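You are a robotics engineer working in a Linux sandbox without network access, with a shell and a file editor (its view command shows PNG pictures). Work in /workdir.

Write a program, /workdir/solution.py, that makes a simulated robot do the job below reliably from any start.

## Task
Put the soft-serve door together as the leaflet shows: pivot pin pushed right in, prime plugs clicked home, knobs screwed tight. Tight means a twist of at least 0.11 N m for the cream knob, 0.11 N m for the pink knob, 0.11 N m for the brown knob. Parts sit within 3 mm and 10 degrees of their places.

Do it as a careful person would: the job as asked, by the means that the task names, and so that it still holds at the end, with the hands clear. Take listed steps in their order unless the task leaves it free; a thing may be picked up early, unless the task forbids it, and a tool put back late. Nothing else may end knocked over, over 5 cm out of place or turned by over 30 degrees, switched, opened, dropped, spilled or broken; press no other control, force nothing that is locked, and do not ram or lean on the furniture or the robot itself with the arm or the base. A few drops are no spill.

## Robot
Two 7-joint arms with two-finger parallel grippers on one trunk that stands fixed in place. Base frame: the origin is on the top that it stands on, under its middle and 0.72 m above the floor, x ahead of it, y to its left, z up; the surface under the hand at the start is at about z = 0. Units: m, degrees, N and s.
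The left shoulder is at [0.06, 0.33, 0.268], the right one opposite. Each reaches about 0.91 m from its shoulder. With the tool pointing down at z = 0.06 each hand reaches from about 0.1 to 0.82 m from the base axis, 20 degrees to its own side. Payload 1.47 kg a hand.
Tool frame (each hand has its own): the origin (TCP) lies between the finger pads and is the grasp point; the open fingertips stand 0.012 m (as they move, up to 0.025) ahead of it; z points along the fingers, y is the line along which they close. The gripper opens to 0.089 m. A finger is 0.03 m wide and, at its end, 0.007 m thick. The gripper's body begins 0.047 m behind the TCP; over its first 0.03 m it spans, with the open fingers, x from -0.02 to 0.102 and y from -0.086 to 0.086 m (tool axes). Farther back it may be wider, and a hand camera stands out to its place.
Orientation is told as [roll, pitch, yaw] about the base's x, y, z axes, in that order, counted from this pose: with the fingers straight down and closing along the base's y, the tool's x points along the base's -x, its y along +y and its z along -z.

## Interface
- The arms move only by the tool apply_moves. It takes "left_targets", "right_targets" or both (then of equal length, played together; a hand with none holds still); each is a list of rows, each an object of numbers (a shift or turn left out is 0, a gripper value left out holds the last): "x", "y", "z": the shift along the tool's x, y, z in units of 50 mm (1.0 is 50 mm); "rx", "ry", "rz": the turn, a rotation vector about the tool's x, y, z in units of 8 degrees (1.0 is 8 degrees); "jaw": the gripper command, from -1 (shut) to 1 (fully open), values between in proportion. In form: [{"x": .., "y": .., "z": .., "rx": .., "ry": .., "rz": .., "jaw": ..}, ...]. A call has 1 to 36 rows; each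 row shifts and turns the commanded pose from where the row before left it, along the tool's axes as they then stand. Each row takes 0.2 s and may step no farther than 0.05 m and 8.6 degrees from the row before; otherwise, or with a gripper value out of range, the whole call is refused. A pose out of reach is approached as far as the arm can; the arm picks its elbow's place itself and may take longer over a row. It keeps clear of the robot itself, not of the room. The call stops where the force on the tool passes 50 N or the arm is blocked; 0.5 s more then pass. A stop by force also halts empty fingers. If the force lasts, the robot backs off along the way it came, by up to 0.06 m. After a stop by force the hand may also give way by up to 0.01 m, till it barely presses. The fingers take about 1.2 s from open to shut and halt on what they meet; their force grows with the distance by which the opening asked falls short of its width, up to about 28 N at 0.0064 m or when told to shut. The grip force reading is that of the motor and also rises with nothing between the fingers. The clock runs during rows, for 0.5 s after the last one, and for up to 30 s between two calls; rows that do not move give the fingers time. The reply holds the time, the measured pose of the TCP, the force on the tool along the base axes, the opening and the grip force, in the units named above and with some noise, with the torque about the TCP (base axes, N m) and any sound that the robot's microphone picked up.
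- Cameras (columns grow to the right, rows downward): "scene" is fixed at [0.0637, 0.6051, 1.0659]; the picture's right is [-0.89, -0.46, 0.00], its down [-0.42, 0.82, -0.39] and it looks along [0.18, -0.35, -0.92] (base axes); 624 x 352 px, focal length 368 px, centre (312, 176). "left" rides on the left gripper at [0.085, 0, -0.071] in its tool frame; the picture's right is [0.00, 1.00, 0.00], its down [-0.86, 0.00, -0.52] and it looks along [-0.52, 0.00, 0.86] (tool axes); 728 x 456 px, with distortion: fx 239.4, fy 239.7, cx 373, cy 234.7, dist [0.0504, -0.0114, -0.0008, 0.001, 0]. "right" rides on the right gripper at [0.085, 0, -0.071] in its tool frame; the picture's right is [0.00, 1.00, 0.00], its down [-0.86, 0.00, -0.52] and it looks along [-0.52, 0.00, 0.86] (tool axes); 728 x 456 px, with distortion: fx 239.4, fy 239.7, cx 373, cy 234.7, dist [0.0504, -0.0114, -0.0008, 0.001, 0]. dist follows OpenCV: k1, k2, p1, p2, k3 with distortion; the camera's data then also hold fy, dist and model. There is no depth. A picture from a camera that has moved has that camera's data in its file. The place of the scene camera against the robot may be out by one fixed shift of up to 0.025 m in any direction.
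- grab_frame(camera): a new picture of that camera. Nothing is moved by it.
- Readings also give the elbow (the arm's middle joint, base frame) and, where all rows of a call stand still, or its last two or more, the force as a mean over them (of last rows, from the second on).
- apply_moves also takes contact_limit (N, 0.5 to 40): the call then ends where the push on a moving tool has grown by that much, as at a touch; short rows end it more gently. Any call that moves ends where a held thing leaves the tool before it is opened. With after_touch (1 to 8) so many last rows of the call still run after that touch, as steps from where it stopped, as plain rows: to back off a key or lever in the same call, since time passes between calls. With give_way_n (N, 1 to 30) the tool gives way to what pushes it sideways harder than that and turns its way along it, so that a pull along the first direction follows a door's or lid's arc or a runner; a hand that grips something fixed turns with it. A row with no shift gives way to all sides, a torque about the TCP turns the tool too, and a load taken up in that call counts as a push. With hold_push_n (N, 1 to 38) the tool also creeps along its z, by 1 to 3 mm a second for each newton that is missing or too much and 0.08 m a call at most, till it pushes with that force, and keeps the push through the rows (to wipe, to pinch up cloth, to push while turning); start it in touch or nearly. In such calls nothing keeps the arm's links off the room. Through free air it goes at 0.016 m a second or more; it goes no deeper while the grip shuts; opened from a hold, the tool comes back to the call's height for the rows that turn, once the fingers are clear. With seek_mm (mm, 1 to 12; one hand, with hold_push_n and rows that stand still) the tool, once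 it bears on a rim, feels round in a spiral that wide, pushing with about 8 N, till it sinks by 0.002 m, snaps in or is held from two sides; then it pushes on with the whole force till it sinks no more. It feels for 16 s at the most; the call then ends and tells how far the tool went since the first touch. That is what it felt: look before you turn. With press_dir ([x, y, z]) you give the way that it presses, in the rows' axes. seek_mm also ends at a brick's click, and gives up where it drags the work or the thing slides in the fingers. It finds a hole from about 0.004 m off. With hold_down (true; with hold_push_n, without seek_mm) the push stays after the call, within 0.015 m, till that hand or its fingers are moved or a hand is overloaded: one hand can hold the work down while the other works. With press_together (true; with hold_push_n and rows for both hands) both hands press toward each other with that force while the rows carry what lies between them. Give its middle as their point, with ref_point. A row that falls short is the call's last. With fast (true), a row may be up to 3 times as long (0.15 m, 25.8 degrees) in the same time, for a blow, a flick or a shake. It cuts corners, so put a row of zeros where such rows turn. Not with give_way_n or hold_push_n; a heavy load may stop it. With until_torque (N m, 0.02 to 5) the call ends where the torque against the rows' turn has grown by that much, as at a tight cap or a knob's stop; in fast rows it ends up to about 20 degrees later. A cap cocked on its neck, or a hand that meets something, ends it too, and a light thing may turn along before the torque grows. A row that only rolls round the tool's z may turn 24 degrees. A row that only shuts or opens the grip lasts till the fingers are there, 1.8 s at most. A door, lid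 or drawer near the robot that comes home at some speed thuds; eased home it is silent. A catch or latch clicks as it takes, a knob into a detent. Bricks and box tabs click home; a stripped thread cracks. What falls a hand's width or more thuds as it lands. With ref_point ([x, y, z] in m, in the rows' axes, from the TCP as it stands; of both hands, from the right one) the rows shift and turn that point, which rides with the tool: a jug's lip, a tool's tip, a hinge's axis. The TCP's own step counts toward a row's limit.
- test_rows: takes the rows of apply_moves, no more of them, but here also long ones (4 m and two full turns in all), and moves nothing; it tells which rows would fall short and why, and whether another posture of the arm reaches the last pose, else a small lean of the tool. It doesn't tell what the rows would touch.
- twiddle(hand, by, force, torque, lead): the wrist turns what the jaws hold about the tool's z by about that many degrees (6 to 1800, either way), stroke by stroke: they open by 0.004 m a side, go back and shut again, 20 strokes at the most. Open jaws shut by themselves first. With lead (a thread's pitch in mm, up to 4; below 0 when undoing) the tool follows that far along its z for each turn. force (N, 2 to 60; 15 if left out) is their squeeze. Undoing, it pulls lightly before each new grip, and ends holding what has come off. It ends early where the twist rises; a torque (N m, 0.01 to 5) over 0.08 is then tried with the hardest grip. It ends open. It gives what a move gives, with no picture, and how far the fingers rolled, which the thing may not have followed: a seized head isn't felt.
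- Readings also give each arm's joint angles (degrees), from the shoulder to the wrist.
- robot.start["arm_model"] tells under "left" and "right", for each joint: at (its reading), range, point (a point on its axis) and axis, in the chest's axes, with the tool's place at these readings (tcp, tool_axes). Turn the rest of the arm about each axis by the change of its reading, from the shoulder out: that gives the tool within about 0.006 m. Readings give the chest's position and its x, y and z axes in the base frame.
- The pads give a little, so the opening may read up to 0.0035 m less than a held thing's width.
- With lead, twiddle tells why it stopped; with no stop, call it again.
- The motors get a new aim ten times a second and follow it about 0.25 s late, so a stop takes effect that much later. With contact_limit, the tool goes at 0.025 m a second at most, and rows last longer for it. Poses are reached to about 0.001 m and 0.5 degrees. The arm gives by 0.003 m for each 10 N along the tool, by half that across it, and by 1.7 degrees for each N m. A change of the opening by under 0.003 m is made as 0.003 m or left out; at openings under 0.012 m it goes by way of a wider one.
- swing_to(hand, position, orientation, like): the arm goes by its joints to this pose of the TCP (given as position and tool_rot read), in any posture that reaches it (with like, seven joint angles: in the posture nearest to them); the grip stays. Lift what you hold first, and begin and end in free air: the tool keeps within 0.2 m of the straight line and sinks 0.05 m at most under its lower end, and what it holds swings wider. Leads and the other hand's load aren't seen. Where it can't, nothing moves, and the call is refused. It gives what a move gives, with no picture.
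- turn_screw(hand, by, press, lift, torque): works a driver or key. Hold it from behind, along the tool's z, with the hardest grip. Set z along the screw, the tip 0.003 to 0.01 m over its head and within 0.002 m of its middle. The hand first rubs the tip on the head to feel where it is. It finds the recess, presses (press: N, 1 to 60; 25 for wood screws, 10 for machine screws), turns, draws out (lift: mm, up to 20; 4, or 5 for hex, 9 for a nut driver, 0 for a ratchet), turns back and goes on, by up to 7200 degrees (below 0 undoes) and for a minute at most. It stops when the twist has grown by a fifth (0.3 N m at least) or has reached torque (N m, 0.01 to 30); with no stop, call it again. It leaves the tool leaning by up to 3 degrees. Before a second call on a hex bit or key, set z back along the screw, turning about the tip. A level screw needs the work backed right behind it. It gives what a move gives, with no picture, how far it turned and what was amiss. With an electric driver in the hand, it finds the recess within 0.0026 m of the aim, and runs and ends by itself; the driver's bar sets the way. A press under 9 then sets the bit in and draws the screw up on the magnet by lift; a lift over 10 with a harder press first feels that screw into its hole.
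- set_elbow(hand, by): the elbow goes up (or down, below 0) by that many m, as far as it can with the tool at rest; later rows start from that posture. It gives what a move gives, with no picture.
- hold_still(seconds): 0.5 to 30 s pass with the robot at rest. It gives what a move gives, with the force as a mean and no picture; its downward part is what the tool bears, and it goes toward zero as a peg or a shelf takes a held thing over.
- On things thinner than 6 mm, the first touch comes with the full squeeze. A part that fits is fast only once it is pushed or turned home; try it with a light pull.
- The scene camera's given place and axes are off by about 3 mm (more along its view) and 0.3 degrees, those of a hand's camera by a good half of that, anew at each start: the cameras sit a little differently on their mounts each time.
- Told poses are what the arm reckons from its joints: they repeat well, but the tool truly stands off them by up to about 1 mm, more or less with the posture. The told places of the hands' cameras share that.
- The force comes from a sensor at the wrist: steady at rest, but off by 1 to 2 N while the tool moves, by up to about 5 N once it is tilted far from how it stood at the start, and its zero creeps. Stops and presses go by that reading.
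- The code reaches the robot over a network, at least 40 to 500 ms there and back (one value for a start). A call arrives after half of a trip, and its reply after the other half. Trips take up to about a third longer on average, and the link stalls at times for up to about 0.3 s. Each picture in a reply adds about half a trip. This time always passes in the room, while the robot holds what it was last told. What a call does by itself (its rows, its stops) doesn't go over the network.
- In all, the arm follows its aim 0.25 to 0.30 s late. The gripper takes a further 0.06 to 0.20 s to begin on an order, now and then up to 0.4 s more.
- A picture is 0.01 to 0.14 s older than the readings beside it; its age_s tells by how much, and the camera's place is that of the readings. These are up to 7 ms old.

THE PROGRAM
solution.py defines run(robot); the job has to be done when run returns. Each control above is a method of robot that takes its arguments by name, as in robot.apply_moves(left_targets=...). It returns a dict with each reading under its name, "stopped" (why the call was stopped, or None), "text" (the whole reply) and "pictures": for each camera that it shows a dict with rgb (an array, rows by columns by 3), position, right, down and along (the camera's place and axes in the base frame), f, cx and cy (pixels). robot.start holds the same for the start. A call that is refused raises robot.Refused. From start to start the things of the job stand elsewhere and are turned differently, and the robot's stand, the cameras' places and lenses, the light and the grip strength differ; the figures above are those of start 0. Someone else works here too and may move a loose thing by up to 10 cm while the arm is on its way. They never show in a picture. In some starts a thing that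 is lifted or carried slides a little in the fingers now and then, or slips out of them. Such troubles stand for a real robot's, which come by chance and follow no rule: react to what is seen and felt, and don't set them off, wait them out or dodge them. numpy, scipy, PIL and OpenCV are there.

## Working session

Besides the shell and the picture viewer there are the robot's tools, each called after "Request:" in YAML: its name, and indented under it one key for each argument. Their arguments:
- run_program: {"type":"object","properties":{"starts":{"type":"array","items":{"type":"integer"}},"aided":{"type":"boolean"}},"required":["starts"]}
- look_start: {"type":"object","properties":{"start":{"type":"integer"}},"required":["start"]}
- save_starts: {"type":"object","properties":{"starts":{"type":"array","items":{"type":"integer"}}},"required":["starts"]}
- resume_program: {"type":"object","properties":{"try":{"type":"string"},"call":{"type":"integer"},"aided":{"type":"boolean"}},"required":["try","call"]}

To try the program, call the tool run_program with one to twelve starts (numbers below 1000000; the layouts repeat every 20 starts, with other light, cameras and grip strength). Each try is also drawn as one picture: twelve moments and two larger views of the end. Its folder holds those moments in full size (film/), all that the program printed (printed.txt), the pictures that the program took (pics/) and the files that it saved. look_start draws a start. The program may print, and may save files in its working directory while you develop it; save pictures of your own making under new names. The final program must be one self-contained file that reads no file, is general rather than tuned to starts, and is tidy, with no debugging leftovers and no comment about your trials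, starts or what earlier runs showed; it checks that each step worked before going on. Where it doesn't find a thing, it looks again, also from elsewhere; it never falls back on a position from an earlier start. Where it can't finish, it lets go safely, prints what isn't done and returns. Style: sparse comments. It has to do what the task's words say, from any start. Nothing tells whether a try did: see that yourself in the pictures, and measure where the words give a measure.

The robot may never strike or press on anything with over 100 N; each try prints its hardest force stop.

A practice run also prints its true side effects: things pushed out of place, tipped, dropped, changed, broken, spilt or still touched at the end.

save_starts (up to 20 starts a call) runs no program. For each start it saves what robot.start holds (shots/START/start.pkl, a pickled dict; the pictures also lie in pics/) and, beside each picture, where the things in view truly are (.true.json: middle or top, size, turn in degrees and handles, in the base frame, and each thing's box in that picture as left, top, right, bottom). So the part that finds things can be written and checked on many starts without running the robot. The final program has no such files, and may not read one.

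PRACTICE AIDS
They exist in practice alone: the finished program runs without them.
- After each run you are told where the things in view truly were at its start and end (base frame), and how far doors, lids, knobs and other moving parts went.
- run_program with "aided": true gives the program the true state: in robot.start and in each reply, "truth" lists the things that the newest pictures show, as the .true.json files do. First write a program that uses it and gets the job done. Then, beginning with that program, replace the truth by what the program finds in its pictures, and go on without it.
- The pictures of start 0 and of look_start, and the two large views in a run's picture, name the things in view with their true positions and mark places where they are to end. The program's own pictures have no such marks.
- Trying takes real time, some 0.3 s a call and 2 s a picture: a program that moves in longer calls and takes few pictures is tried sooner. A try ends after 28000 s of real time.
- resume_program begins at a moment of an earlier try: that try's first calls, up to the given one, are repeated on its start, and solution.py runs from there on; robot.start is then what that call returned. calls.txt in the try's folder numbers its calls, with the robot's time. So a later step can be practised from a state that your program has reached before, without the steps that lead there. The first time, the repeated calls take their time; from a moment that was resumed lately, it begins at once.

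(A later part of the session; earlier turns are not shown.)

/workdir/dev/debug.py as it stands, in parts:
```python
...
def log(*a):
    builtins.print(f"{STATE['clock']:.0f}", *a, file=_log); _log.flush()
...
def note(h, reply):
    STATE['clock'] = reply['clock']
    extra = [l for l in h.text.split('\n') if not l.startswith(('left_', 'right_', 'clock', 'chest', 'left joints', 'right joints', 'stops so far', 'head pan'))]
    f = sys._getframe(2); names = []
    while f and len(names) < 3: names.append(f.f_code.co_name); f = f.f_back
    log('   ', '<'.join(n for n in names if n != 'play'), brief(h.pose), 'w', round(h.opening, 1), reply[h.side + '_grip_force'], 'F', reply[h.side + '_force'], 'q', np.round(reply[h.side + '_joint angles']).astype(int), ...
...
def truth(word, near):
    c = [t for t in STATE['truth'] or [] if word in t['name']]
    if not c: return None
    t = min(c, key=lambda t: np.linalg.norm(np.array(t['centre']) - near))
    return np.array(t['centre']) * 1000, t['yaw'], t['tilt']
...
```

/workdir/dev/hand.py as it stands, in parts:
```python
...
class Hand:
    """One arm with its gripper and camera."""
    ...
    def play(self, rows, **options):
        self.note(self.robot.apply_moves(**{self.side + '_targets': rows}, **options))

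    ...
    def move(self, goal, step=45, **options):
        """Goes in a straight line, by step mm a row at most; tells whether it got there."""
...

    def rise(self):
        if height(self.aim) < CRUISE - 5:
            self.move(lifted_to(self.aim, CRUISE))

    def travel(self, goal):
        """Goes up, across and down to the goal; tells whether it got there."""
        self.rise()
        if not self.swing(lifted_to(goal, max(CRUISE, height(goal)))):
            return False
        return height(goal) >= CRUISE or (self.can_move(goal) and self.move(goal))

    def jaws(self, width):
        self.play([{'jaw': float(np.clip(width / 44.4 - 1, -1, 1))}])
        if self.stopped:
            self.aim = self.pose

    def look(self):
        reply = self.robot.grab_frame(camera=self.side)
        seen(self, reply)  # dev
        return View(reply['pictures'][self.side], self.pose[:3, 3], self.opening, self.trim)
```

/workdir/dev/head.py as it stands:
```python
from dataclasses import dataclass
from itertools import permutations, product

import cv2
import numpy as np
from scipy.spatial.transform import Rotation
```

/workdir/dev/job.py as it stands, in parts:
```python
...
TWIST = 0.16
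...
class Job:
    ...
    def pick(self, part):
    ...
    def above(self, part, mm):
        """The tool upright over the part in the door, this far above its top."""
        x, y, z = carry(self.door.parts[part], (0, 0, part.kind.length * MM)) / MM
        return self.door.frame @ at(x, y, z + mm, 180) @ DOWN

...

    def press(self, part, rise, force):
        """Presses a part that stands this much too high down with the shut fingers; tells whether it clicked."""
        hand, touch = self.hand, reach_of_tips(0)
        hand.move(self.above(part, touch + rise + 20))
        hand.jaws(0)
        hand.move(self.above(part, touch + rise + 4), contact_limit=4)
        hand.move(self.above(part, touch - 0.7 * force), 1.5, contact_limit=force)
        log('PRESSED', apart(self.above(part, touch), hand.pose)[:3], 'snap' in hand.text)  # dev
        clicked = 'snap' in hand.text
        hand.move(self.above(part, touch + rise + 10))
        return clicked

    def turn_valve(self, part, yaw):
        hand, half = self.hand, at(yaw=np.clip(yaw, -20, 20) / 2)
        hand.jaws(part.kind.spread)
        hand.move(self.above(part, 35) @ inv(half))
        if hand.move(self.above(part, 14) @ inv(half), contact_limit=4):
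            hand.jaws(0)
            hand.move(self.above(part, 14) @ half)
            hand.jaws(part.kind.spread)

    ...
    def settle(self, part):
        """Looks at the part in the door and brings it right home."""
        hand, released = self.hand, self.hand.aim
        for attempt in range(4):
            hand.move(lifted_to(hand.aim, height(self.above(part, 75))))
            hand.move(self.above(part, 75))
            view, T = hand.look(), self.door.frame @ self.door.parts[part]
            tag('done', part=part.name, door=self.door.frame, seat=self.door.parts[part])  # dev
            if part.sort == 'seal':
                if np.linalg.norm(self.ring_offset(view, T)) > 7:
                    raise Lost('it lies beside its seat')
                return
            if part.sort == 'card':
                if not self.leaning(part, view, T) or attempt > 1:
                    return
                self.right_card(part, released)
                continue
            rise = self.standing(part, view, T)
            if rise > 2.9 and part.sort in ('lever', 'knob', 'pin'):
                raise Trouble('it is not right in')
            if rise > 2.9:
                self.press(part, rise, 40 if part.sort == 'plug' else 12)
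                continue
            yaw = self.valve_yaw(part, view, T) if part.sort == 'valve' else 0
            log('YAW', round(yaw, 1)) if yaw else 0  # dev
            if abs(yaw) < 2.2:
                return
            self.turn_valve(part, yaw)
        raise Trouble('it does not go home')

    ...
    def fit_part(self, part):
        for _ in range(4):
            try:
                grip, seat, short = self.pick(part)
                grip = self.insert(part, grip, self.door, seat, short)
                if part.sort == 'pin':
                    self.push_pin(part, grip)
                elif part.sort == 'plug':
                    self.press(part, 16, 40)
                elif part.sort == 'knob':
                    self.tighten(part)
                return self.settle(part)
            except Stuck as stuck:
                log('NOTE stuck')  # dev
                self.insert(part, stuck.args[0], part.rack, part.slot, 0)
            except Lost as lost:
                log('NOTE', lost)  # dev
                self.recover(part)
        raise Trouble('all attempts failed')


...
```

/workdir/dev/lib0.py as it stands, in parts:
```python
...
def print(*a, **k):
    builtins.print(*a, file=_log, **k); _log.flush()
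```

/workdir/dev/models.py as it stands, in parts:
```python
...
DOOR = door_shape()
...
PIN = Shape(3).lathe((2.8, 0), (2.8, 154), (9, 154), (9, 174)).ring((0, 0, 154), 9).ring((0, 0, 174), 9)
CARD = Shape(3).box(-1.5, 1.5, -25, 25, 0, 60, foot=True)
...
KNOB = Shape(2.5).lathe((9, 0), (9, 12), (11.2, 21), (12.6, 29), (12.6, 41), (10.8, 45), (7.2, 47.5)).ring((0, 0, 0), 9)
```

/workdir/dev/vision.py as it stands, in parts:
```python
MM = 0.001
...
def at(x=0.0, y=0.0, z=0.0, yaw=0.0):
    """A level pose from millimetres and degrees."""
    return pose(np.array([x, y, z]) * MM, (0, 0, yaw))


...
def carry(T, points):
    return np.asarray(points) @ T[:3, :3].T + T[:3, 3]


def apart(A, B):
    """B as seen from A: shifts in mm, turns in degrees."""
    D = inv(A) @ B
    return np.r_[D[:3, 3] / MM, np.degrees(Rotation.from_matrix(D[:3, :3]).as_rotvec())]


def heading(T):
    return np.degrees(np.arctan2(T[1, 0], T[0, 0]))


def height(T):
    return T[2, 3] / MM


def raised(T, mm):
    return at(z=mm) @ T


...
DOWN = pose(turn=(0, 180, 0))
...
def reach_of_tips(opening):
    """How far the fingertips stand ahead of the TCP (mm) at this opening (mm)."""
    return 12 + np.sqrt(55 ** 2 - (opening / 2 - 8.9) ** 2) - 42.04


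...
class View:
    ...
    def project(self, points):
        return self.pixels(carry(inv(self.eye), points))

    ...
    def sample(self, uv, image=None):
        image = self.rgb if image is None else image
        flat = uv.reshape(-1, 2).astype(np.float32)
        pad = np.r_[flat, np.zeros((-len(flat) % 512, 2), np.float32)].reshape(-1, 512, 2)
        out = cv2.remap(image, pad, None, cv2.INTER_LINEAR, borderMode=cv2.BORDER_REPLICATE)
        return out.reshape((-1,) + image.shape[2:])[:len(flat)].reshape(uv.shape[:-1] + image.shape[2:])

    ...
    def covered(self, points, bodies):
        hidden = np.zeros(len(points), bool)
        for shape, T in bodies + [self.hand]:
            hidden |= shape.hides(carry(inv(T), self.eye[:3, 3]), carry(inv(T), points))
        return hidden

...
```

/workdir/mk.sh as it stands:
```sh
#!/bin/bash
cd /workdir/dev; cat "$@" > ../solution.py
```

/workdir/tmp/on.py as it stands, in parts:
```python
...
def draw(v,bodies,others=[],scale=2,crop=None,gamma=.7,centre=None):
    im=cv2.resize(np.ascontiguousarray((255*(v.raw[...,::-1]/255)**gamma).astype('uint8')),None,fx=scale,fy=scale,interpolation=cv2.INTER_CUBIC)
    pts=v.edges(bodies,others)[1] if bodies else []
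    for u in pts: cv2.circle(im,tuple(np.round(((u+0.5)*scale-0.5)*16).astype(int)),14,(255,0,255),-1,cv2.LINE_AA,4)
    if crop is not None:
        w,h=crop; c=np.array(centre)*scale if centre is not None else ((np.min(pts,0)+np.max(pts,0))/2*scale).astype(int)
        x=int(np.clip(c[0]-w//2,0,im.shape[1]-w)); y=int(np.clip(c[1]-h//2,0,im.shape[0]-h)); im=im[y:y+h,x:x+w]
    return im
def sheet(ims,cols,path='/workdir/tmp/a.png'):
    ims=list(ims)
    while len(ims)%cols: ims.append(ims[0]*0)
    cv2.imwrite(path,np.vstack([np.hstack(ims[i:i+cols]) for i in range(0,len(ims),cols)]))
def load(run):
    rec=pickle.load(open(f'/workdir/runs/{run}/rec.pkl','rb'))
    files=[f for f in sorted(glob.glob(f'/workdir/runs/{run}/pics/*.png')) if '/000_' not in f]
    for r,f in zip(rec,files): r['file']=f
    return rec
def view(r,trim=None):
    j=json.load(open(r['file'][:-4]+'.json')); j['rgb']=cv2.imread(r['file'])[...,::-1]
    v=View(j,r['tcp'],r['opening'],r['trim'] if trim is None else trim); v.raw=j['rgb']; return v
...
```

View /workdir/runs/033_start22/film.png

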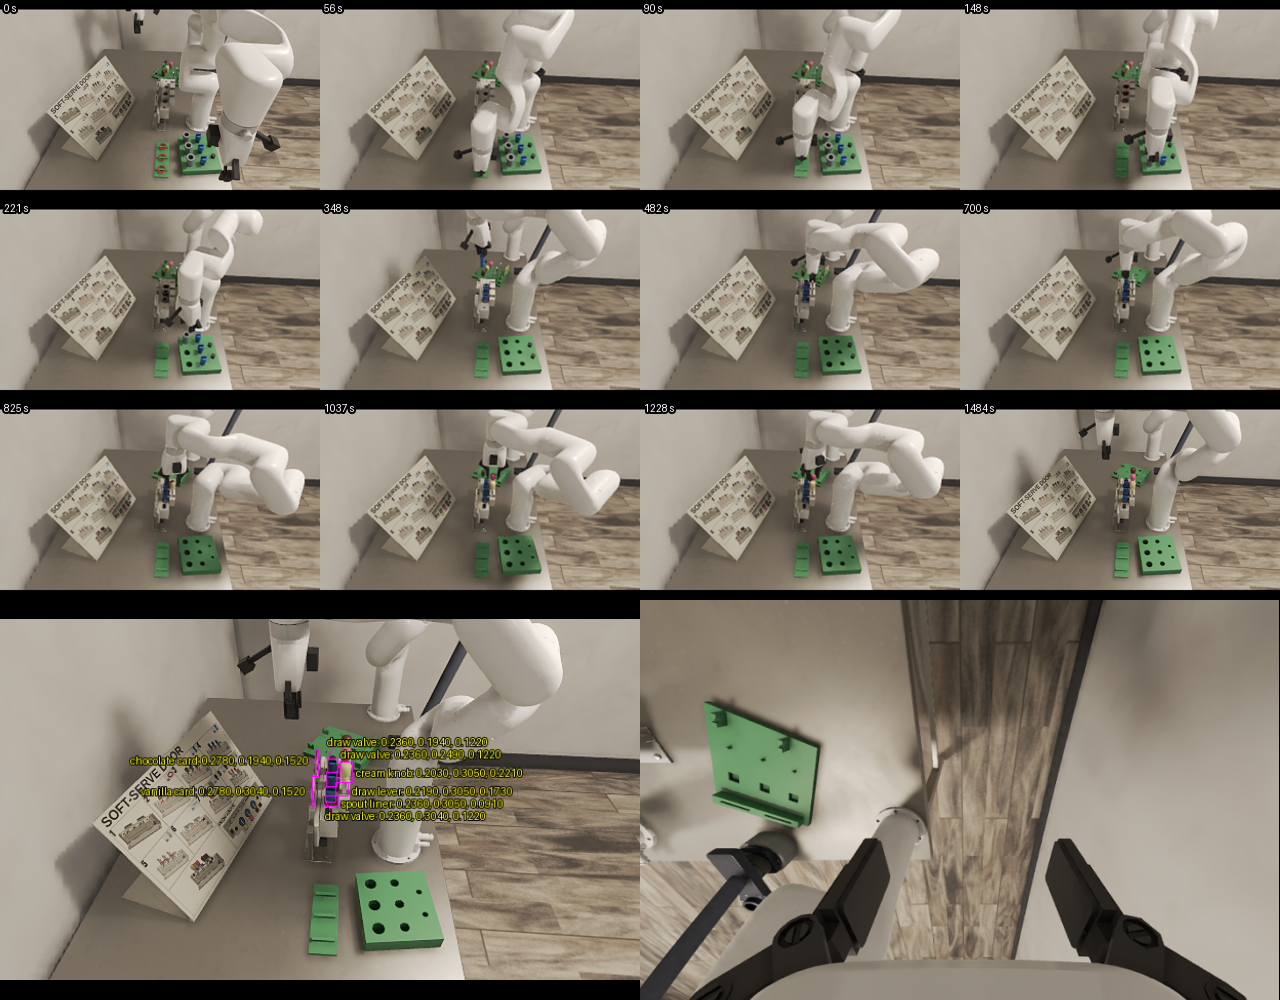

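```bash
cd /workdir && sed -n '/PART right plug/,/PART cream/p' runs/033_start22/log.txt | grep -E 'press|PRESSED|STANDS|LEFT|SEEK|GRIP' | cut -c1-105,130-260 | head -40; cat runs/033_start*/log.txt | grep -oE 'heard: [a-z ,]+' | sort | uniq -c; ls runs/033_start22/film
```

```text
659 GRIP [ 60.   11.    0.    3.9 -60.   12. ]
690 LEFT 1.6
692     move<press [237.3 147.3 202.1   0.2  -0.1 180. ] w 27.6 0.2 F [0.3, 0.0, 0.0] q [ 37 -45   8 158 
694     jaws<press [237.6 147.  202.5  -0.1   0.  180. ] w 0.0 20.2 F [0.4, -0.2, -0.4] q [ 37 -44   8 15
695     move<press [237.3 147.4 186.7  -0.2   0.  180. ] w 0.0 20.3 F [0.3, -0.1, 0.3] q [ 37 -44   8 160
700     move<press [238.2 146.4 175.1  -0.1  -0.2 180. ] w 0.0 20.5 F [0.0, -0.2, 0.8] q [ 37 -42   9 161 row 20 (left hand): CONTACT
700 PRESSED [ 0.9  1.1 -8.3] False
701     move<press [237.8 147.7 193.4   0.   -0.1 180. ] w 0.0 20.7 F [0.7, -0.3, -0.4] q [ 36 -44   8 15
703 STANDS 8.0 0.66 0.35 None
704     move<press [237.2 147.4 194.5  -0.2  -0.3 180. ] w 0.0 20.3 F [0.3, -0.3, -0.3] q [ 36 -44   9 15
705     jaws<press [237.2 147.3 194.8  -0.1  -0.2 180. ] w 0.0 20.7 F [0.4, -0.3, 0.0] q [ 36 -44   9 158
706     move<press [237.1 147.1 178.5  -0.1  -0.2 180. ] w 0.0 20.7 F [0.6, -0.3, 0.1] q [ 36 -43   9 161
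710     move<press [237.9 146.7 174.    0.   -0.1 180. ] w 0.0 20.3 F [0.4, 0.3, 0.8] q [ 36 -42   9 161 row 16 (left hand): CONTACT
710 PRESSED [ 0.6  0.8 -7.2] False
711     move<press [237.2 147.4 184.9   0.   -0.1 180. ] w 0.0 20.5 F [0.4, -0.2, 0.0] q [ 36 -44   9 160
713 STANDS 8.0 0.66 0.38 None
714     move<press [237.5 147.7 194.9   0.   -0.1 179.9] w 0.0 20.4 F [0.6, -0.4, -0.1] q [ 36 -44   9 15
715     jaws<press [237.6 147.8 195.1   0.   -0.1 180. ] w 0.0 19.8 F [0.8, -0.5, 0.1] q [ 36 -44   9 159
716     move<press [237.3 147.6 179.    0.   -0.1 180. ] w 0.0 20.6 F [0.3, -0.3, -0.1] q [ 36 -43  10 16
720     move<press [238.5 146.4 173.5   0.1   0.  180. ] w 0.0 20.4 F [0.8, -0.4, 1.9] q [ 36 -42  10 161 row 17 (left hand): CONTACT
720 PRESSED [ 1.2  1.1 -6.7] False
721     move<press [237.3 147.6 184.4   0.   -0.  180. ] w 0.0 21.1 F [0.5, -0.5, 0.1] q [ 35 -44  10 160
723 STANDS 7.0 0.64 0.42 None
724     move<press [236.8 147.7 193.5   0.   -0.1 180. ] w 0.0 20.5 F [0.7, -0.3, 0.1] q [ 35 -44  10 159
725     jaws<press [236.6 147.8 193.6   0.   -0.1 180. ] w 0.0 20.7 F [0.5, -0.5, 0.0] q [ 35 -44  10 159
727     move<press [237.1 147.4 177.2   0.   -0.1 180. ] w 0.0 20.3 F [0.3, -0.4, 0.1] q [ 35 -43  10 161
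731     move<press [237.7 146.5 167.6   0.   -0.  180. ] w 0.0 20.8 F [-0.2, 0.6, 2.1] q [ 35 -42  11 162p | stopped in row 19 (left hand): CONTACT
731 PRESSED [ 0.4  1.  -0.8] True
732     move<press [237.5 147.7 183.7   0.1   0.  180. ] w 0.0 20.2 F [0.6, -0.5, 0.2] q [ 35 -44  10 160
734 STANDS 1.5 0.79 0.79 None
     24 heard: snap 
00_0s.png
01_56s.png
02_90s.png
03_148s.png
04_221s.png
05_348s.png
06_482s.png
07_700s.png
08_825s.png
09_1037s.png
10_1228s.png
11_1484s.png
```

```bash
cd /workdir && awk '$2>689 && $2<701' runs/033_start22/calls.txt; cat > dev/e20.py <<'E'


def run(robot):
    hand = Hand(robot, 'left')
    hand.move(raised(hand.aim, -6), 1.5, contact_limit=5)
    r = robot.apply_moves(left_targets=[{}] * 15, hold_push_n=36, **OPT)
    hand.note(r); log(r['text'][-700:])
    hand.aim = hand.pose
    hand.move(raised(hand.aim, 25))
OPT = {}
E
./mk.sh head.py debug.py vision.py models.py hand.py e20.py
```

```text
516 689.7 s apply_moves
517 691.4 s apply_moves
518 692.5 s apply_moves
519 694.0 s apply_moves
520 695.3 s apply_moves
521 700.0 s apply_moves
522 700.9 s apply_moves
```

Request:
resume_program:
  try: "033_start22"
  call: 520
  aided: true

```text
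start 22: the program ran to its end; ended at 702 s after 3 calls; force stops 0; side effects: none; picture: runs/034_start22/film.png
truly, at the start (base frame, m): spout seal middle [0.232, 0.609, 0.021], turned -89.0 degrees; spout liner middle [0.119, 0.591, 0.052], turned -83.0 degrees; draw valve middle [0.064, 0.584, 0.048], turned -83.0 degrees; draw lever middle [0.213, -0.021, 0.042], turned -115.0 degrees; spout seal middle [0.232, 0.554, 0.021], turned -89.0 degrees; spout liner middle [0.126, 0.536, 0.052], turned -83.0 degrees; draw valve middle [0.071, 0.529, 0.048], turned -83.0 degrees; draw lever middle [0.19, -0.071, 0.042], turned -115.0 degrees; spout seal middle [0.233, 0.499, 0.021], turned -89.0 degrees; spout liner middle [0.132, 0.481, 0.052], turned -83.0 degrees; draw valve middle [0.078, 0.475, 0.048], turned -83.0 degrees; draw lever middle [0.166, -0.121, 0.042], turned -115.0 degrees; pivot pin middle [0.287, -0.121, 0.032], turned -12.0 degrees; cream knob middle [0.239, -0.094, 0.039], turned -115.0 degrees; pink knob middle [0.215, -0.144, 0.039], turned -115.0 degrees; brown knob middle [0.262, -0.045, 0.039], turned -115.0 degrees
truly, at the end (base frame, m): spout seal middle [0.236, 0.305, 0.124], turned -87.0 degrees; spout liner middle [0.236, 0.305, 0.091], turned -90.0 degrees; draw valve middle [0.236, 0.305, 0.122], turned -90.0 degrees; draw lever middle [0.219, 0.305, 0.173], turned -89.0 degrees; spout seal middle [0.236, 0.25, 0.124], turned -92.0 degrees; spout liner middle [0.236, 0.25, 0.091], turned -89.0 degrees; draw valve middle [0.236, 0.25, 0.122], turned -90.0 degrees; draw lever middle [0.218, 0.251, 0.173], turned -90.0 degrees; spout seal middle [0.236, 0.195, 0.124], turned -88.0 degrees; spout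 liner middle [0.235, 0.195, 0.091], turned -120.0 degrees; draw valve middle [0.235, 0.195, 0.122], turned -90.0 degrees; draw lever middle [0.219, 0.194, 0.173], turned -90.0 degrees; vanilla card middle [0.278, 0.304, 0.152], turned -90.0 degrees; chocolate card middle [0.278, 0.194, 0.152], turned -90.0 degrees; cream knob middle [0.239, -0.094, 0.039], turned -115.0 degrees; pink knob middle [0.215, -0.144, 0.039], turned -115.0 degrees
```

```bash
cd /workdir && cut -c1-330 runs/034_start22/log.txt | grep -v -E '^(right|chest|left_(joint|elbow|grip|open))'
```

```text
695     __init__<run<<module> [237.4 147.4 186.8  -0.2   0.  180. ] w 0.0 20.2 F [0.3, -0.1, 0.3] q [ 37 -44   8 160   6  64  40] 
697     move<run [238.  146.7 182.3  -0.1   0.1 180. ] w 0.0 20.2 F [0.0, 0.0, 3.2] q [ 37 -43   9 160   6  63  40] 
701     run<<module><_run_code [238.3 145.4 174.4  -0.1  -0.2 180. ] w 0.0 19.0 F [-13.1, 8.1, 34.7] q [ 37 -42   9 161   7  61  40] 
701 11.11, 7.15, 30.81]
left_moment: [0.31, 0.56, 0.06]
left joints allow a turn about the tool's z of: [280.0, -180.0]
702     move<run [237.4 147.3 182.8  -0.1   0.1 180. ] w 0.0 20.2 F [0.6, -0.4, 0.0] q [ 36 -43   9 160   7  63  40] 
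```

```bash
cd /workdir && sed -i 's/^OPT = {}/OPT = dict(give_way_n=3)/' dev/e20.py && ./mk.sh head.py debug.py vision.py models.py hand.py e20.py
```

```text
(no output)
```

Request:
resume_program:
  try: "033_start22"
  call: 520
  aided: true

```text
start 22: the program ran to its end; ended at 700 s after 3 calls; force stops 1, the hardest at 50 N; side effects: none; picture: runs/035_start22/film.png
truly, at the start (base frame, m): spout seal middle [0.232, 0.609, 0.021], turned -89.0 degrees; spout liner middle [0.119, 0.591, 0.052], turned -83.0 degrees; draw valve middle [0.064, 0.584, 0.048], turned -83.0 degrees; draw lever middle [0.213, -0.021, 0.042], turned -115.0 degrees; spout seal middle [0.232, 0.554, 0.021], turned -89.0 degrees; spout liner middle [0.126, 0.536, 0.052], turned -83.0 degrees; draw valve middle [0.071, 0.529, 0.048], turned -83.0 degrees; draw lever middle [0.19, -0.071, 0.042], turned -115.0 degrees; spout seal middle [0.233, 0.499, 0.021], turned -89.0 degrees; spout liner middle [0.132, 0.481, 0.052], turned -83.0 degrees; draw valve middle [0.078, 0.475, 0.048], turned -83.0 degrees; draw lever middle [0.166, -0.121, 0.042], turned -115.0 degrees; pivot pin middle [0.287, -0.121, 0.032], turned -12.0 degrees; cream knob middle [0.239, -0.094, 0.039], turned -115.0 degrees; pink knob middle [0.215, -0.144, 0.039], turned -115.0 degrees; brown knob middle [0.262, -0.045, 0.039], turned -115.0 degrees
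truly, at the end (base frame, m): spout seal middle [0.236, 0.305, 0.124], turned -87.0 degrees; spout liner middle [0.236, 0.305, 0.091], turned -90.0 degrees; draw valve middle [0.236, 0.305, 0.122], turned -90.0 degrees; draw lever middle [0.219, 0.305, 0.173], turned -89.0 degrees; spout seal middle [0.236, 0.25, 0.124], turned -92.0 degrees; spout liner middle [0.236, 0.25, 0.091], turned -89.0 degrees; draw valve middle [0.236, 0.25, 0.122], turned -90.0 degrees; draw lever middle [0.218, 0.251, 0.173], turned -90.0 degrees; spout seal middle [0.236, 0.195, 0.124], turned -88.0 degrees; spout liner middle [0.235, 0.195, 0.091], turned -120.0 degrees; draw valve middle [0.235, 0.195, 0.122], turned -90.0 degrees; draw lever middle [0.219, 0.194, 0.173], turned -90.0 degrees; pivot pin middle [0.203, 0.237, 0.147], turned 180.0 degrees; vanilla card middle [0.278, 0.304, 0.152], turned -90.0 degrees; chocolate card middle [0.278, 0.194, 0.152], turned -90.0 degrees; cream knob middle [0.239, -0.094, 0.039], turned -115.0 degrees
```

```bash
cd /workdir && cut -c1-330 runs/035_start22/log.txt | grep -v -E '^(right|chest|left_(joint|elbow|grip|open))'
```

```text
695     __init__<run<<module> [237.4 147.4 186.8  -0.2   0.  180. ] w 0.0 20.2 F [0.3, -0.1, 0.3] q [ 37 -44   8 160   6  64  40] 
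697     move<run [238.  146.7 182.3  -0.1   0.1 180. ] w 0.0 20.2 F [0.0, 0.0, 3.2] q [ 37 -43   9 160   6  63  40] 
699     run<<module><_run_code [236.2 147.7 167.6  -0.3  -0.2 180. ] w 0.0 20.3 F [-0.6, 0.5, 1.5] q [ 37 -42   9 162   7  60  40] heard: snap | stopped in row 7 (left hand): the force on the tool passed its limit at 50 N (the readings are from after the stop); the commanded pose is now the measured one
699 right_position: [0.3, -0.4998, 0.3601]
left joints allow a turn about the tool's z of: [290.0, -180.0]
heard: snap
stops so far: 1, the hardest at 50 N
stopped in row 7 (left hand): the force on the tool passed its limit at 50 N (the readings are from after the stop); the commanded pose is now the measured one
700     move<run [ 236.1  147.5  192.2   -0.2   -0.1 -179.9] w 0.0 20.6 F [0.3, -0.5, -0.2] q [ 36 -44   9 159   7  65  40] 
```

```bash
cd /workdir && cat > dev/e20.py <<'E'


def run(robot):
    hand = Hand(robot, 'left')
    hand.move(raised(hand.aim, -6), 1.5, contact_limit=5)
    for force in range(16, 39, 2):
        hand.play([{}] * 6, hold_push_n=force, give_way_n=3)
        log('F', force)
        if 'snap' in hand.text: break
    hand.aim = hand.pose
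    hand.move(raised(hand.aim, 25))
E
./mk.sh head.py debug.py vision.py models.py hand.py e20.py
```

```text
(no output)
```

Request:
resume_program:
  try: "033_start22"
  call: 520
  aided: true

```text
start 22: the program ran to its end; ended at 702 s after 4 calls; force stops 0; side effects: none; picture: runs/036_start22/film.png
truly, at the start (base frame, m): spout seal middle [0.232, 0.609, 0.021], turned -89.0 degrees; spout liner middle [0.119, 0.591, 0.052], turned -83.0 degrees; draw valve middle [0.064, 0.584, 0.048], turned -83.0 degrees; draw lever middle [0.213, -0.021, 0.042], turned -115.0 degrees; spout seal middle [0.232, 0.554, 0.021], turned -89.0 degrees; spout liner middle [0.126, 0.536, 0.052], turned -83.0 degrees; draw valve middle [0.071, 0.529, 0.048], turned -83.0 degrees; draw lever middle [0.19, -0.071, 0.042], turned -115.0 degrees; spout seal middle [0.233, 0.499, 0.021], turned -89.0 degrees; spout liner middle [0.132, 0.481, 0.052], turned -83.0 degrees; draw valve middle [0.078, 0.475, 0.048], turned -83.0 degrees; draw lever middle [0.166, -0.121, 0.042], turned -115.0 degrees; pivot pin middle [0.287, -0.121, 0.032], turned -12.0 degrees; cream knob middle [0.239, -0.094, 0.039], turned -115.0 degrees; pink knob middle [0.215, -0.144, 0.039], turned -115.0 degrees; brown knob middle [0.262, -0.045, 0.039], turned -115.0 degrees
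truly, at the end (base frame, m): spout seal middle [0.236, 0.305, 0.124], turned -87.0 degrees; spout liner middle [0.236, 0.305, 0.091], turned -90.0 degrees; draw valve middle [0.236, 0.305, 0.122], turned -90.0 degrees; draw lever middle [0.219, 0.305, 0.173], turned -89.0 degrees; spout seal middle [0.236, 0.25, 0.124], turned -92.0 degrees; spout liner middle [0.236, 0.25, 0.091], turned -89.0 degrees; draw valve middle [0.236, 0.25, 0.122], turned -90.0 degrees; draw lever middle [0.218, 0.251, 0.173], turned -90.0 degrees; spout seal middle [0.236, 0.195, 0.124], turned -88.0 degrees; spout liner middle [0.235, 0.195, 0.091], turned -120.0 degrees; draw valve middle [0.235, 0.195, 0.122], turned -90.0 degrees; draw lever middle [0.219, 0.194, 0.173], turned -90.0 degrees; pivot pin middle [0.203, 0.237, 0.147], turned 180.0 degrees; vanilla card middle [0.278, 0.304, 0.152], turned -90.0 degrees; chocolate card middle [0.278, 0.194, 0.152], turned -90.0 degrees; cream knob middle [0.239, -0.094, 0.039], turned -115.0 degrees
```

```bash
cd /workdir && cut -c1-250 runs/036_start22/log.txt; cat > dev/e20.py <<'E'


def run(robot):
    hand = Hand(robot, 'left')
    hand.move(raised(hand.aim, -40), 1.5, contact_limit=38, give_way_n=3)
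    hand.aim = hand.pose
    hand.move(raised(hand.aim, 25))
E
./mk.sh head.py debug.py vision.py models.py hand.py e20.py
```

```text
695     __init__<run<<module> [237.4 147.4 186.8  -0.2   0.  180. ] w 0.0 20.2 F [0.3, -0.1, 0.3] q [ 37 -44   8 160   6  64  40] 
697     move<run [238.  146.7 182.3  -0.1   0.1 180. ] w 0.0 20.2 F [0.0, 0.0, 3.2] q [ 37 -43   9 160   6  63  40] 
699     run<<module> [237.6 146.7 174.    0.    0.1 180. ] w 0.0 19.0 F [-2.0, 1.3, 11.5] q [ 37 -43   9 161   7  61  40] 
699 F 16
701     run<<module> [236.1 147.6 167.5   0.    0.2 180. ] w 0.0 18.9 F [-1.9, 2.1, 13.3] q [ 37 -42   9 162   7  60  40] heard: snap
701 F 18
702     move<run [235.4 148.3 186.2  -0.1  -0.3 180. ] w 0.0 20.4 F [0.8, -0.2, -0.1] q [ 37 -44   9 160   7  64  40] 
```

Request:
resume_program:
  try: "033_start22"
  call: 520
  aided: true

```text
start 22: the program ran to its end; ended at 702 s after 2 calls; force stops 0; side effects: none; picture: runs/037_start22/film.png
truly, at the start (base frame, m): spout seal middle [0.232, 0.609, 0.021], turned -89.0 degrees; spout liner middle [0.119, 0.591, 0.052], turned -83.0 degrees; draw valve middle [0.064, 0.584, 0.048], turned -83.0 degrees; draw lever middle [0.213, -0.021, 0.042], turned -115.0 degrees; spout seal middle [0.232, 0.554, 0.021], turned -89.0 degrees; spout liner middle [0.126, 0.536, 0.052], turned -83.0 degrees; draw valve middle [0.071, 0.529, 0.048], turned -83.0 degrees; draw lever middle [0.19, -0.071, 0.042], turned -115.0 degrees; spout seal middle [0.233, 0.499, 0.021], turned -89.0 degrees; spout liner middle [0.132, 0.481, 0.052], turned -83.0 degrees; draw valve middle [0.078, 0.475, 0.048], turned -83.0 degrees; draw lever middle [0.166, -0.121, 0.042], turned -115.0 degrees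; pivot pin middle [0.287, -0.121, 0.032], turned -12.0 degrees; cream knob middle [0.239, -0.094, 0.039], turned -115.0 degrees; pink knob middle [0.215, -0.144, 0.039], turned -115.0 degrees; brown knob middle [0.262, -0.045, 0.039], turned -115.0 degrees
truly, at the end (base frame, m): spout seal middle [0.236, 0.305, 0.124], turned -87.0 degrees; spout liner middle [0.236, 0.305, 0.091], turned -90.0 degrees; draw valve middle [0.236, 0.305, 0.122], turned -90.0 degrees; draw lever middle [0.219, 0.305, 0.173], turned -89.0 degrees; spout seal middle [0.236, 0.25, 0.124], turned -92.0 degrees; spout liner middle [0.236, 0.25, 0.091], turned -89.0 degrees; draw valve middle [0.236, 0.25, 0.122], turned -90.0 degrees; draw lever middle [0.218, 0.251, 0.173], turned -90.0 degrees; spout seal middle [0.236, 0.195, 0.124], turned -88.0 degrees; spout liner middle [0.235, 0.195, 0.091], turned -120.0 degrees; draw valve middle [0.235, 0.195, 0.122], turned -90.0 degrees; draw lever middle [0.219, 0.194, 0.173], turned -90.0 degrees; pivot pin middle [0.203, 0.237, 0.147], turned 180.0 degrees; vanilla card middle [0.278, 0.304, 0.152], turned -90.0 degrees; chocolate card middle [0.278, 0.194, 0.152], turned -90.0 degrees; cream knob middle [0.239, -0.094, 0.039], turned -115.0 degrees
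```

```bash
cd /workdir && cut -c1-350 runs/037_start22/log.txt
```

```text
695     __init__<run<<module> [237.4 147.4 186.8  -0.2   0.  180. ] w 0.0 20.2 F [0.3, -0.1, 0.3] q [ 37 -44   8 160   6  64  40] 
702     move<run [238.  145.9 167.8  -3.2  -3.  179.7] w 0.0 20.4 F [-0.4, 0.2, 3.3] q [ 36 -37  10 158   6  63  40] heard: snap | stopped in row 27 (left hand): CONTACT
702     move<run [237.9 146.2 191.9  -3.1  -2.9 179.7] w 0.0 20.3 F [0.1, -0.8, 0.1] q [ 36 -39   9 156   6  68  40] 
```

```bash
cd /workdir
python3 - <<'E'
s=open('dev/job.py').read()
a=s.index("    def press(self"); b=s.index("    def turn_valve")
s=s[:a]+'''    def press(self, part, rise, most):
        """Presses a part that stands this much too high home with the shut fingers, no harder than it needs."""
        hand, touch = self.hand, reach_of_tips(0)
        hand.move(self.above(part, touch + rise + 20))
        hand.jaws(0)
        hand.move(self.above(part, touch + rise + 4), contact_limit=4)
        hand.move(self.above(part, touch), 1.5, contact_limit=5)
        for force in range(10, most + 1, 3):
            hand.lean_on(force)
            log('PRESSED', force, apart(self.above(part, touch), hand.pose)[:3], 'snap' in hand.text)  # dev
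            if height(hand.pose) < height(self.above(part, touch + 1.5)):
                break
        hand.move(raised(hand.aim, rise + 10))

'''+s[b:]
s=s.replace("self.press(part, 16, 40)","self.press(part, 16, 37)").replace("40 if part.sort == 'plug' else 12","37 if part.sort == 'plug' else 13")
open('dev/job.py','w').write(s)
s=open('dev/hand.py').read()
s=s.replace("    def rise(self):",'''    def lean_on(self, force):
        """Pushes along the tool for a moment, giving way to the sides."""
        self.play([{}] * 6, hold_push_n=force, give_way_n=3)
        self.aim = self.pose

    def rise(self):''')
open('dev/hand.py','w').write(s)
E
cat > tmp/t12.py <<'E'
exec(open('/workdir/tmp/on.py').read())
ims=[]
for run in ('033_start22','033_start25'):
    rec=load(run)
    for i,r in enumerate(rec):
        if r['tag']=='done' and r['part'] in('right plug',) :
            v=view(r); c=v.project(carry(r['door'],np.array([[-32,-80,147]])*MM))[0]
            last=draw(v,[],scale=5,crop=(500,400),centre=c)
        if r['tag']=='done' and r['part'] in('pivot pin',) :
            v=view(r); c=v.project(carry(r['door'],np.array([[-32,-80,147]])*MM))[0]
            ims.append(draw(v,[(PIN,r['door']@r['seat'])],[(DOOR,r['door'])],scale=5,crop=(500,400),centre=c))
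        if r['tag']=='done' and r['part'] in('cream knob',) :
            v=view(r); c=v.project(carry(r['door'],np.array([[-32,70,147]])*MM))[0]
            k=draw(v,[],scale=5,crop=(500,400),centre=c)
    ims+=[last,k]
sheet(ims,3)
E
python3 tmp/t12.py; tail -1 runs/033_start22/calls.txt; sed -n '/PART brown/,$p' runs/033_start22/log.txt | grep -E 'tighten' | tail -3 | cut -c1-420
```

```text
739 1483.7 s swing_to
1457     tighten<fit_part<run [202.7 194.7 245.3   0.1   0.1  71.7] w 38.4 0.1 F [0.5, -0.2, 0.1] q [ 51 -61  -5 158  -4  83 -60] fingers rolled: 130.0 | strokes: 2
1461     move<tighten [ 202.5  194.4  245.1   -0.1    0.1 -158.3] w 38.4 0.0 F [0.2, 0.0, 0.2] q [ 11 -66  22 157  20  88  41] 
1476     tighten<fit_part<run [202.8 194.8 244.7  -0.4   0.1 106.4] w 38.4 0.0 F [0.2, -0.1, 0.0] q [ 40 -61   3 158   2  83 -33] fingers rolled: 90.0 | strokes: 3 | stopped: the twist at the wrist rose to the torque asked for
```

View /workdir/tmp/a.png

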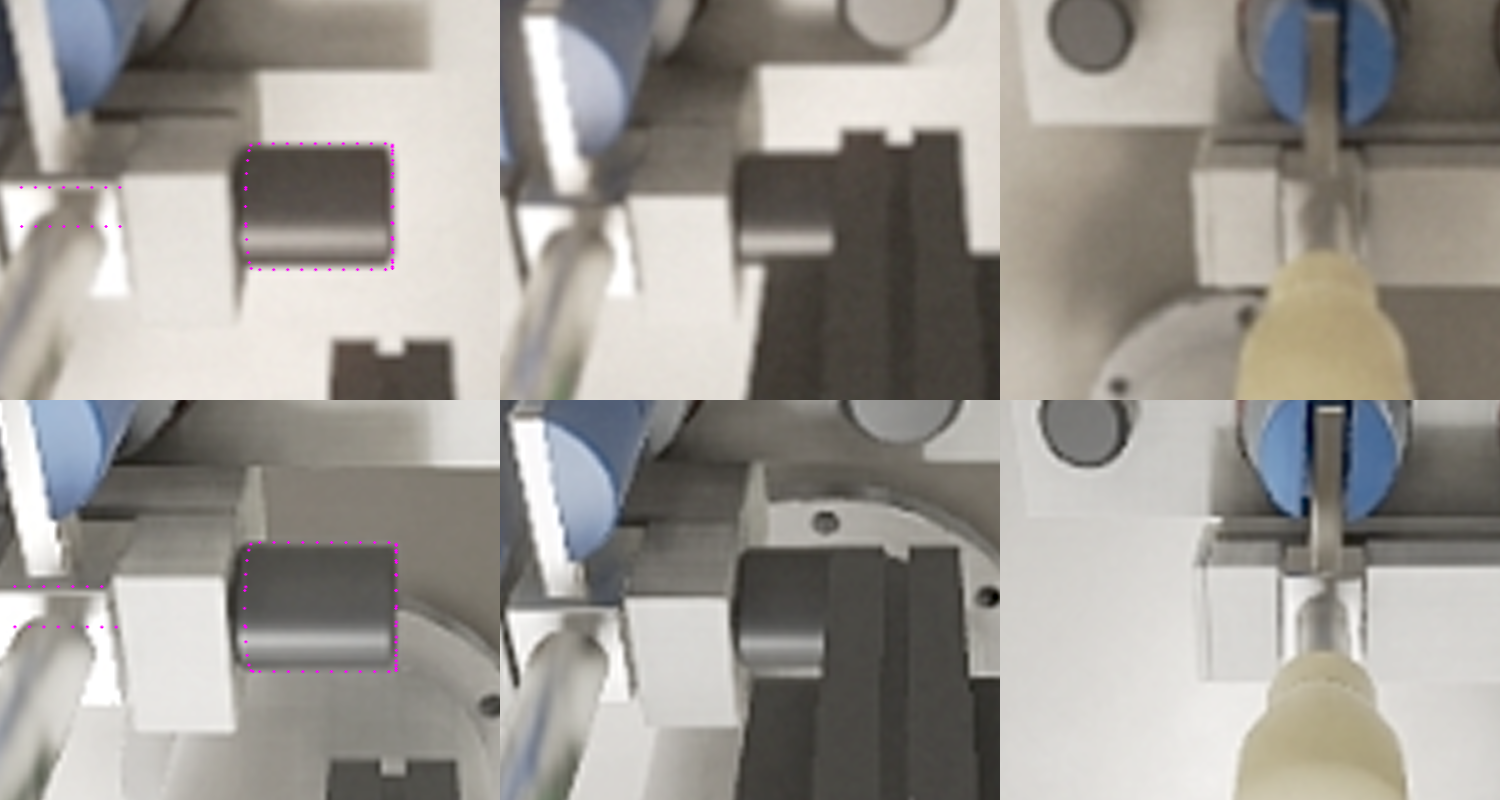

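```bash
cd /workdir && cat > dev/e21.py <<'E'


def run(robot):
    hand = Hand(robot, 'left')
    for y, way in ((305, -1), (250, 1)):
        goal = at(203, y, 245, 180) @ DOWN
        hand.jaws(40); hand.travel(raised(goal, 40)); hand.move(goal, contact_limit=5); hand.jaws(0)
        m0 = robot.hold_still(seconds=1)['left_moment'][2]
        out = []
        for k in range(24):
            r = robot.apply_moves(left_targets=[{'rz': way * 1.5 / 8}, {}, {}]); hand.note(r)
            out.append(f"{heading(hand.pose @ DOWN) % 360 - 180:.1f}:{r['left_moment'][2] - m0:.2f}" + (' ' + r['text'].split('heard')[1][:12] if 'heard' in r['text'] else ''))
        log('TORQUE', way, ' '.join(out))
        hand.aim = hand.pose; hand.jaws(40); hand.look(); log('TORQUE', truth('knob', goal[:3, 3]))
    for tq in (0.2, 0.25, 0.3, 0.4):
        r = robot.twiddle(hand='left', by=60, lead=1.0, torque=tq); hand.note(r); hand.look()
        log('TORQUE', tq, r['stopped'], 'heard' in r['text'], truth('knob', goal[:3, 3]))
E
./mk.sh head.py debug.py vision.py models.py hand.py e21.py
```

```text
(no output)
```

Request:
resume_program:
  try: "033_start22"
  call: 739
  aided: true

```text
start 22: the program ran to its end; ended at 1622 s after 75 calls; force stops 0; side effects: none; picture: runs/038_start22/film.png
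truly, at the start (base frame, m): spout seal middle [0.232, 0.609, 0.021], turned -89.0 degrees; spout liner middle [0.119, 0.591, 0.052], turned -83.0 degrees; draw valve middle [0.064, 0.584, 0.048], turned -83.0 degrees; draw lever middle [0.213, -0.021, 0.042], turned -115.0 degrees; spout seal middle [0.232, 0.554, 0.021], turned -89.0 degrees; spout liner middle [0.126, 0.536, 0.052], turned -83.0 degrees; draw valve middle [0.071, 0.529, 0.048], turned -83.0 degrees; draw lever middle [0.19, -0.071, 0.042], turned -115.0 degrees; spout seal middle [0.233, 0.499, 0.021], turned -89.0 degrees; spout liner middle [0.132, 0.481, 0.052], turned -83.0 degrees; draw valve middle [0.078, 0.475, 0.048], turned -83.0 degrees; draw lever middle [0.166, -0.121, 0.042], turned -115.0 degrees; pivot pin middle [0.287, -0.121, 0.032], turned -12.0 degrees; cream knob middle [0.239, -0.094, 0.039], turned -115.0 degrees; pink knob middle [0.215, -0.144, 0.039], turned -115.0 degrees; brown knob middle [0.262, -0.045, 0.039], turned -115.0 degrees
truly, at the end (base frame, m): spout seal middle [0.236, 0.306, 0.124], turned -87.0 degrees; spout liner middle [0.235, 0.305, 0.091], turned -91.0 degrees; draw valve middle [0.236, 0.306, 0.122], turned -86.0 degrees; draw lever middle [0.218, 0.306, 0.173], turned -86.0 degrees; spout liner middle [0.235, 0.249, 0.091], turned -89.0 degrees; draw valve middle [0.235, 0.249, 0.122], turned -94.0 degrees; draw lever middle [0.218, 0.249, 0.173], turned -94.0 degrees; spout liner middle [0.236, 0.195, 0.091], turned -121.0 degrees; draw valve middle [0.236, 0.194, 0.122], turned -91.0 degrees; draw lever middle [0.219, 0.195, 0.173], turned -92.0 degrees; pivot pin middle [0.203, 0.237, 0.147], turned 176.0 degrees; vanilla card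 middle [0.278, 0.304, 0.152], turned -90.0 degrees; chocolate card middle [0.278, 0.194, 0.152], turned -90.0 degrees; cream knob middle [0.203, 0.305, 0.221], turned -55.0 degrees; pink knob middle [0.203, 0.25, 0.221], turned -94.0 degrees; brown knob middle [0.203, 0.196, 0.221], turned -92.0 degrees
```

```bash
cd /workdir && grep -E 'TORQUE|rolled' runs/038_start22/log.txt | cut -c1-420
```

```text
1524 TORQUE -1 1.5:0.00 2.9:-0.01 4.1:-0.19 5.9:-0.18 7.1:-0.19 8.8:-0.20 10.0:-0.19 11.6:-0.18 13.2:-0.17 14.6:-0.16 16.1:-0.14 17.8:-0.14 19.2:-0.13 20.8:-0.11 22.1:-0.10 23.8:-0.08 25.5:-0.08 26.9:-0.08 28.3:-0.05 29.7:-0.05 31.4:-0.03 33.0:-0.03 34.6:-0.03 35.8:-0.02
1525 TORQUE (array([203., 305., 221.]), -55.0, 0)
1566 TORQUE 1 -1.6:0.00 -2.8:0.01 -3.9:0.30 -5.5:0.32 -7.0:0.30 -8.5:0.30 -10.2:0.30 -11.5:0.23 -13.2:0.23 -14.3:0.27 -15.8:0.27 -17.4:0.30 -18.9:0.36 -20.4:0.38 -21.7:0.41 -23.5:0.38 -24.9:0.30 -26.6:0.29 -27.7:0.28 -29.4:0.29 -31.2:0.25 -32.4:0.27 -34.1:0.26 -35.4:0.27
1568 TORQUE (array([203., 305., 221.]), -55.0, 0)
1581     run<<module><_run_code [203.1 249.7 244.8   0.    0.  133.2] w 38.0 0.0 F [0.2, -0.2, 0.4] q [ 44 -70  -9 160  -8  90  -6] fingers rolled: 8.0 | strokes: 2 | stopped: the twist at the wrist rose to the torque asked for
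1581 TORQUE 0.2 the twist at the wrist rose to the torque asked for False (array([203., 305., 221.]), -55.0, 0)
1594     run<<module><_run_code [203.  250.  244.6  -0.2  -0.1 121.7] w 37.2 0.0 F [0.5, -0.1, 0.4] q [ 46 -71 -10 160 -10  90 -15] fingers rolled: 1.0 | strokes: 2 | stopped: the twist at the wrist rose to the torque asked for
1594 TORQUE 0.25 the twist at the wrist rose to the torque asked for False (array([203., 250., 221.]), -90.0, 0)
1608     run<<module><_run_code [203.2 250.4 244.1  -0.5  -0.3 106.2] w 38.0 0.0 F [0.3, -0.3, 0.4] q [ 51 -72 -12 160 -12  91 -27] fingers rolled: 8.0 | strokes: 2 | stopped: the twist at the wrist rose to the torque asked for
1608 TORQUE 0.3 the twist at the wrist rose to the torque asked for False (array([203., 250., 221.]), -91.0, 0)
1622     run<<module><_run_code [202.9 250.5 243.6  -0.1  -0.1  69.3] w 38.0 0.0 F [0.5, -0.1, 0.3] q [ 62 -75 -19 160 -18  94 -55] fingers rolled: 28.0 | strokes: 2 | stopped: the twist at the wrist rose to the torque asked for
1622 TORQUE 0.4 the twist at the wrist rose to the torque asked for False (array([203., 250., 221.]), -94.0, 0)
```

```bash
cd /workdir
cat > tmp/t13.py <<'E'
exec(open('/workdir/tmp/on.py').read())
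for s in range(20,32):
    r=[r for r in load(f'033_start{s}') if r['tag']=='colour'][0]; v=view(r); F=r['frame']
    items=[(CARD,F@at(-55,y,15)) for y in(-40,40)]+[(KNOB,F@at(70,y,15)) for y in (0,-55,55)]
    out=[]
    for sh,T in items:
        spots=np.mgrid[0:1,-20:21:4,30:58:2] if sh is CARD else np.mgrid[-4:5:2,-4:5:2,36:41:2]
        p=carry(T,spots.reshape(3,-1).T*MM); ok=~v.covered(p,[b for b in items if b[1] is not T])
        c=np.median(v.sample(v.project(p))[ok],0); out.append(f"{c.sum():.2f}/{(c[0]-c[1])/c[0]:.2f}/{ok.mean():.1f}")
    print(s,out)
E
python3 tmp/t13.py
```

```text
20 ['1.03/0.06/0.9', '0.51/0.10/1.0', '2.01/0.05/1.0', '1.63/0.47/1.0', '0.75/0.29/1.0']
21 ['0.91/0.07/1.0', '0.44/0.05/1.0', '1.92/0.07/1.0', '1.56/0.49/1.0', '0.66/0.30/1.0']
22 ['1.04/0.09/0.2', '0.55/0.19/1.0', '2.15/0.06/1.0', '1.72/0.47/1.0', '0.82/0.32/1.0']
23 ['1.15/-0.02/1.0', '0.55/-0.08/0.3', '2.29/0.02/1.0', '1.95/0.42/1.0', '0.90/0.23/1.0']
24 ['0.95/0.04/1.0', '0.42/-0.03/0.6', '1.90/0.05/1.0', '1.50/0.47/1.0', '0.71/0.28/1.0']
25 ['1.18/0.04/0.9', '0.47/0.12/1.0', '2.10/0.06/1.0', '1.84/0.45/1.0', '0.73/0.26/1.0']
26 ['0.98/0.05/0.3', '0.45/0.08/0.9', '2.08/0.06/1.0', '1.63/0.49/1.0', '0.73/0.28/1.0']
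27 ['1.16/-0.01/1.0', '0.68/-0.01/1.0', '2.13/0.06/1.0', '1.76/0.43/1.0', '0.89/0.26/1.0']
28 ['1.30/0.09/1.0', '0.69/0.07/1.0', '2.37/0.07/1.0', '1.99/0.43/1.0', '0.96/0.32/1.0']
29 ['1.02/0.06/0.9', '0.55/0.07/0.8', '2.00/0.05/1.0', '1.68/0.46/1.0', '0.68/0.28/1.0']
30 ['0.91/0.11/1.0', '0.45/0.22/1.0', '1.91/0.08/1.0', '1.52/0.50/1.0', '0.68/0.32/1.0']
31 ['0.99/0.06/0.6', '0.49/0.06/0.6', '1.99/0.06/1.0', '1.62/0.48/1.0', '0.67/0.28/1.0']
```

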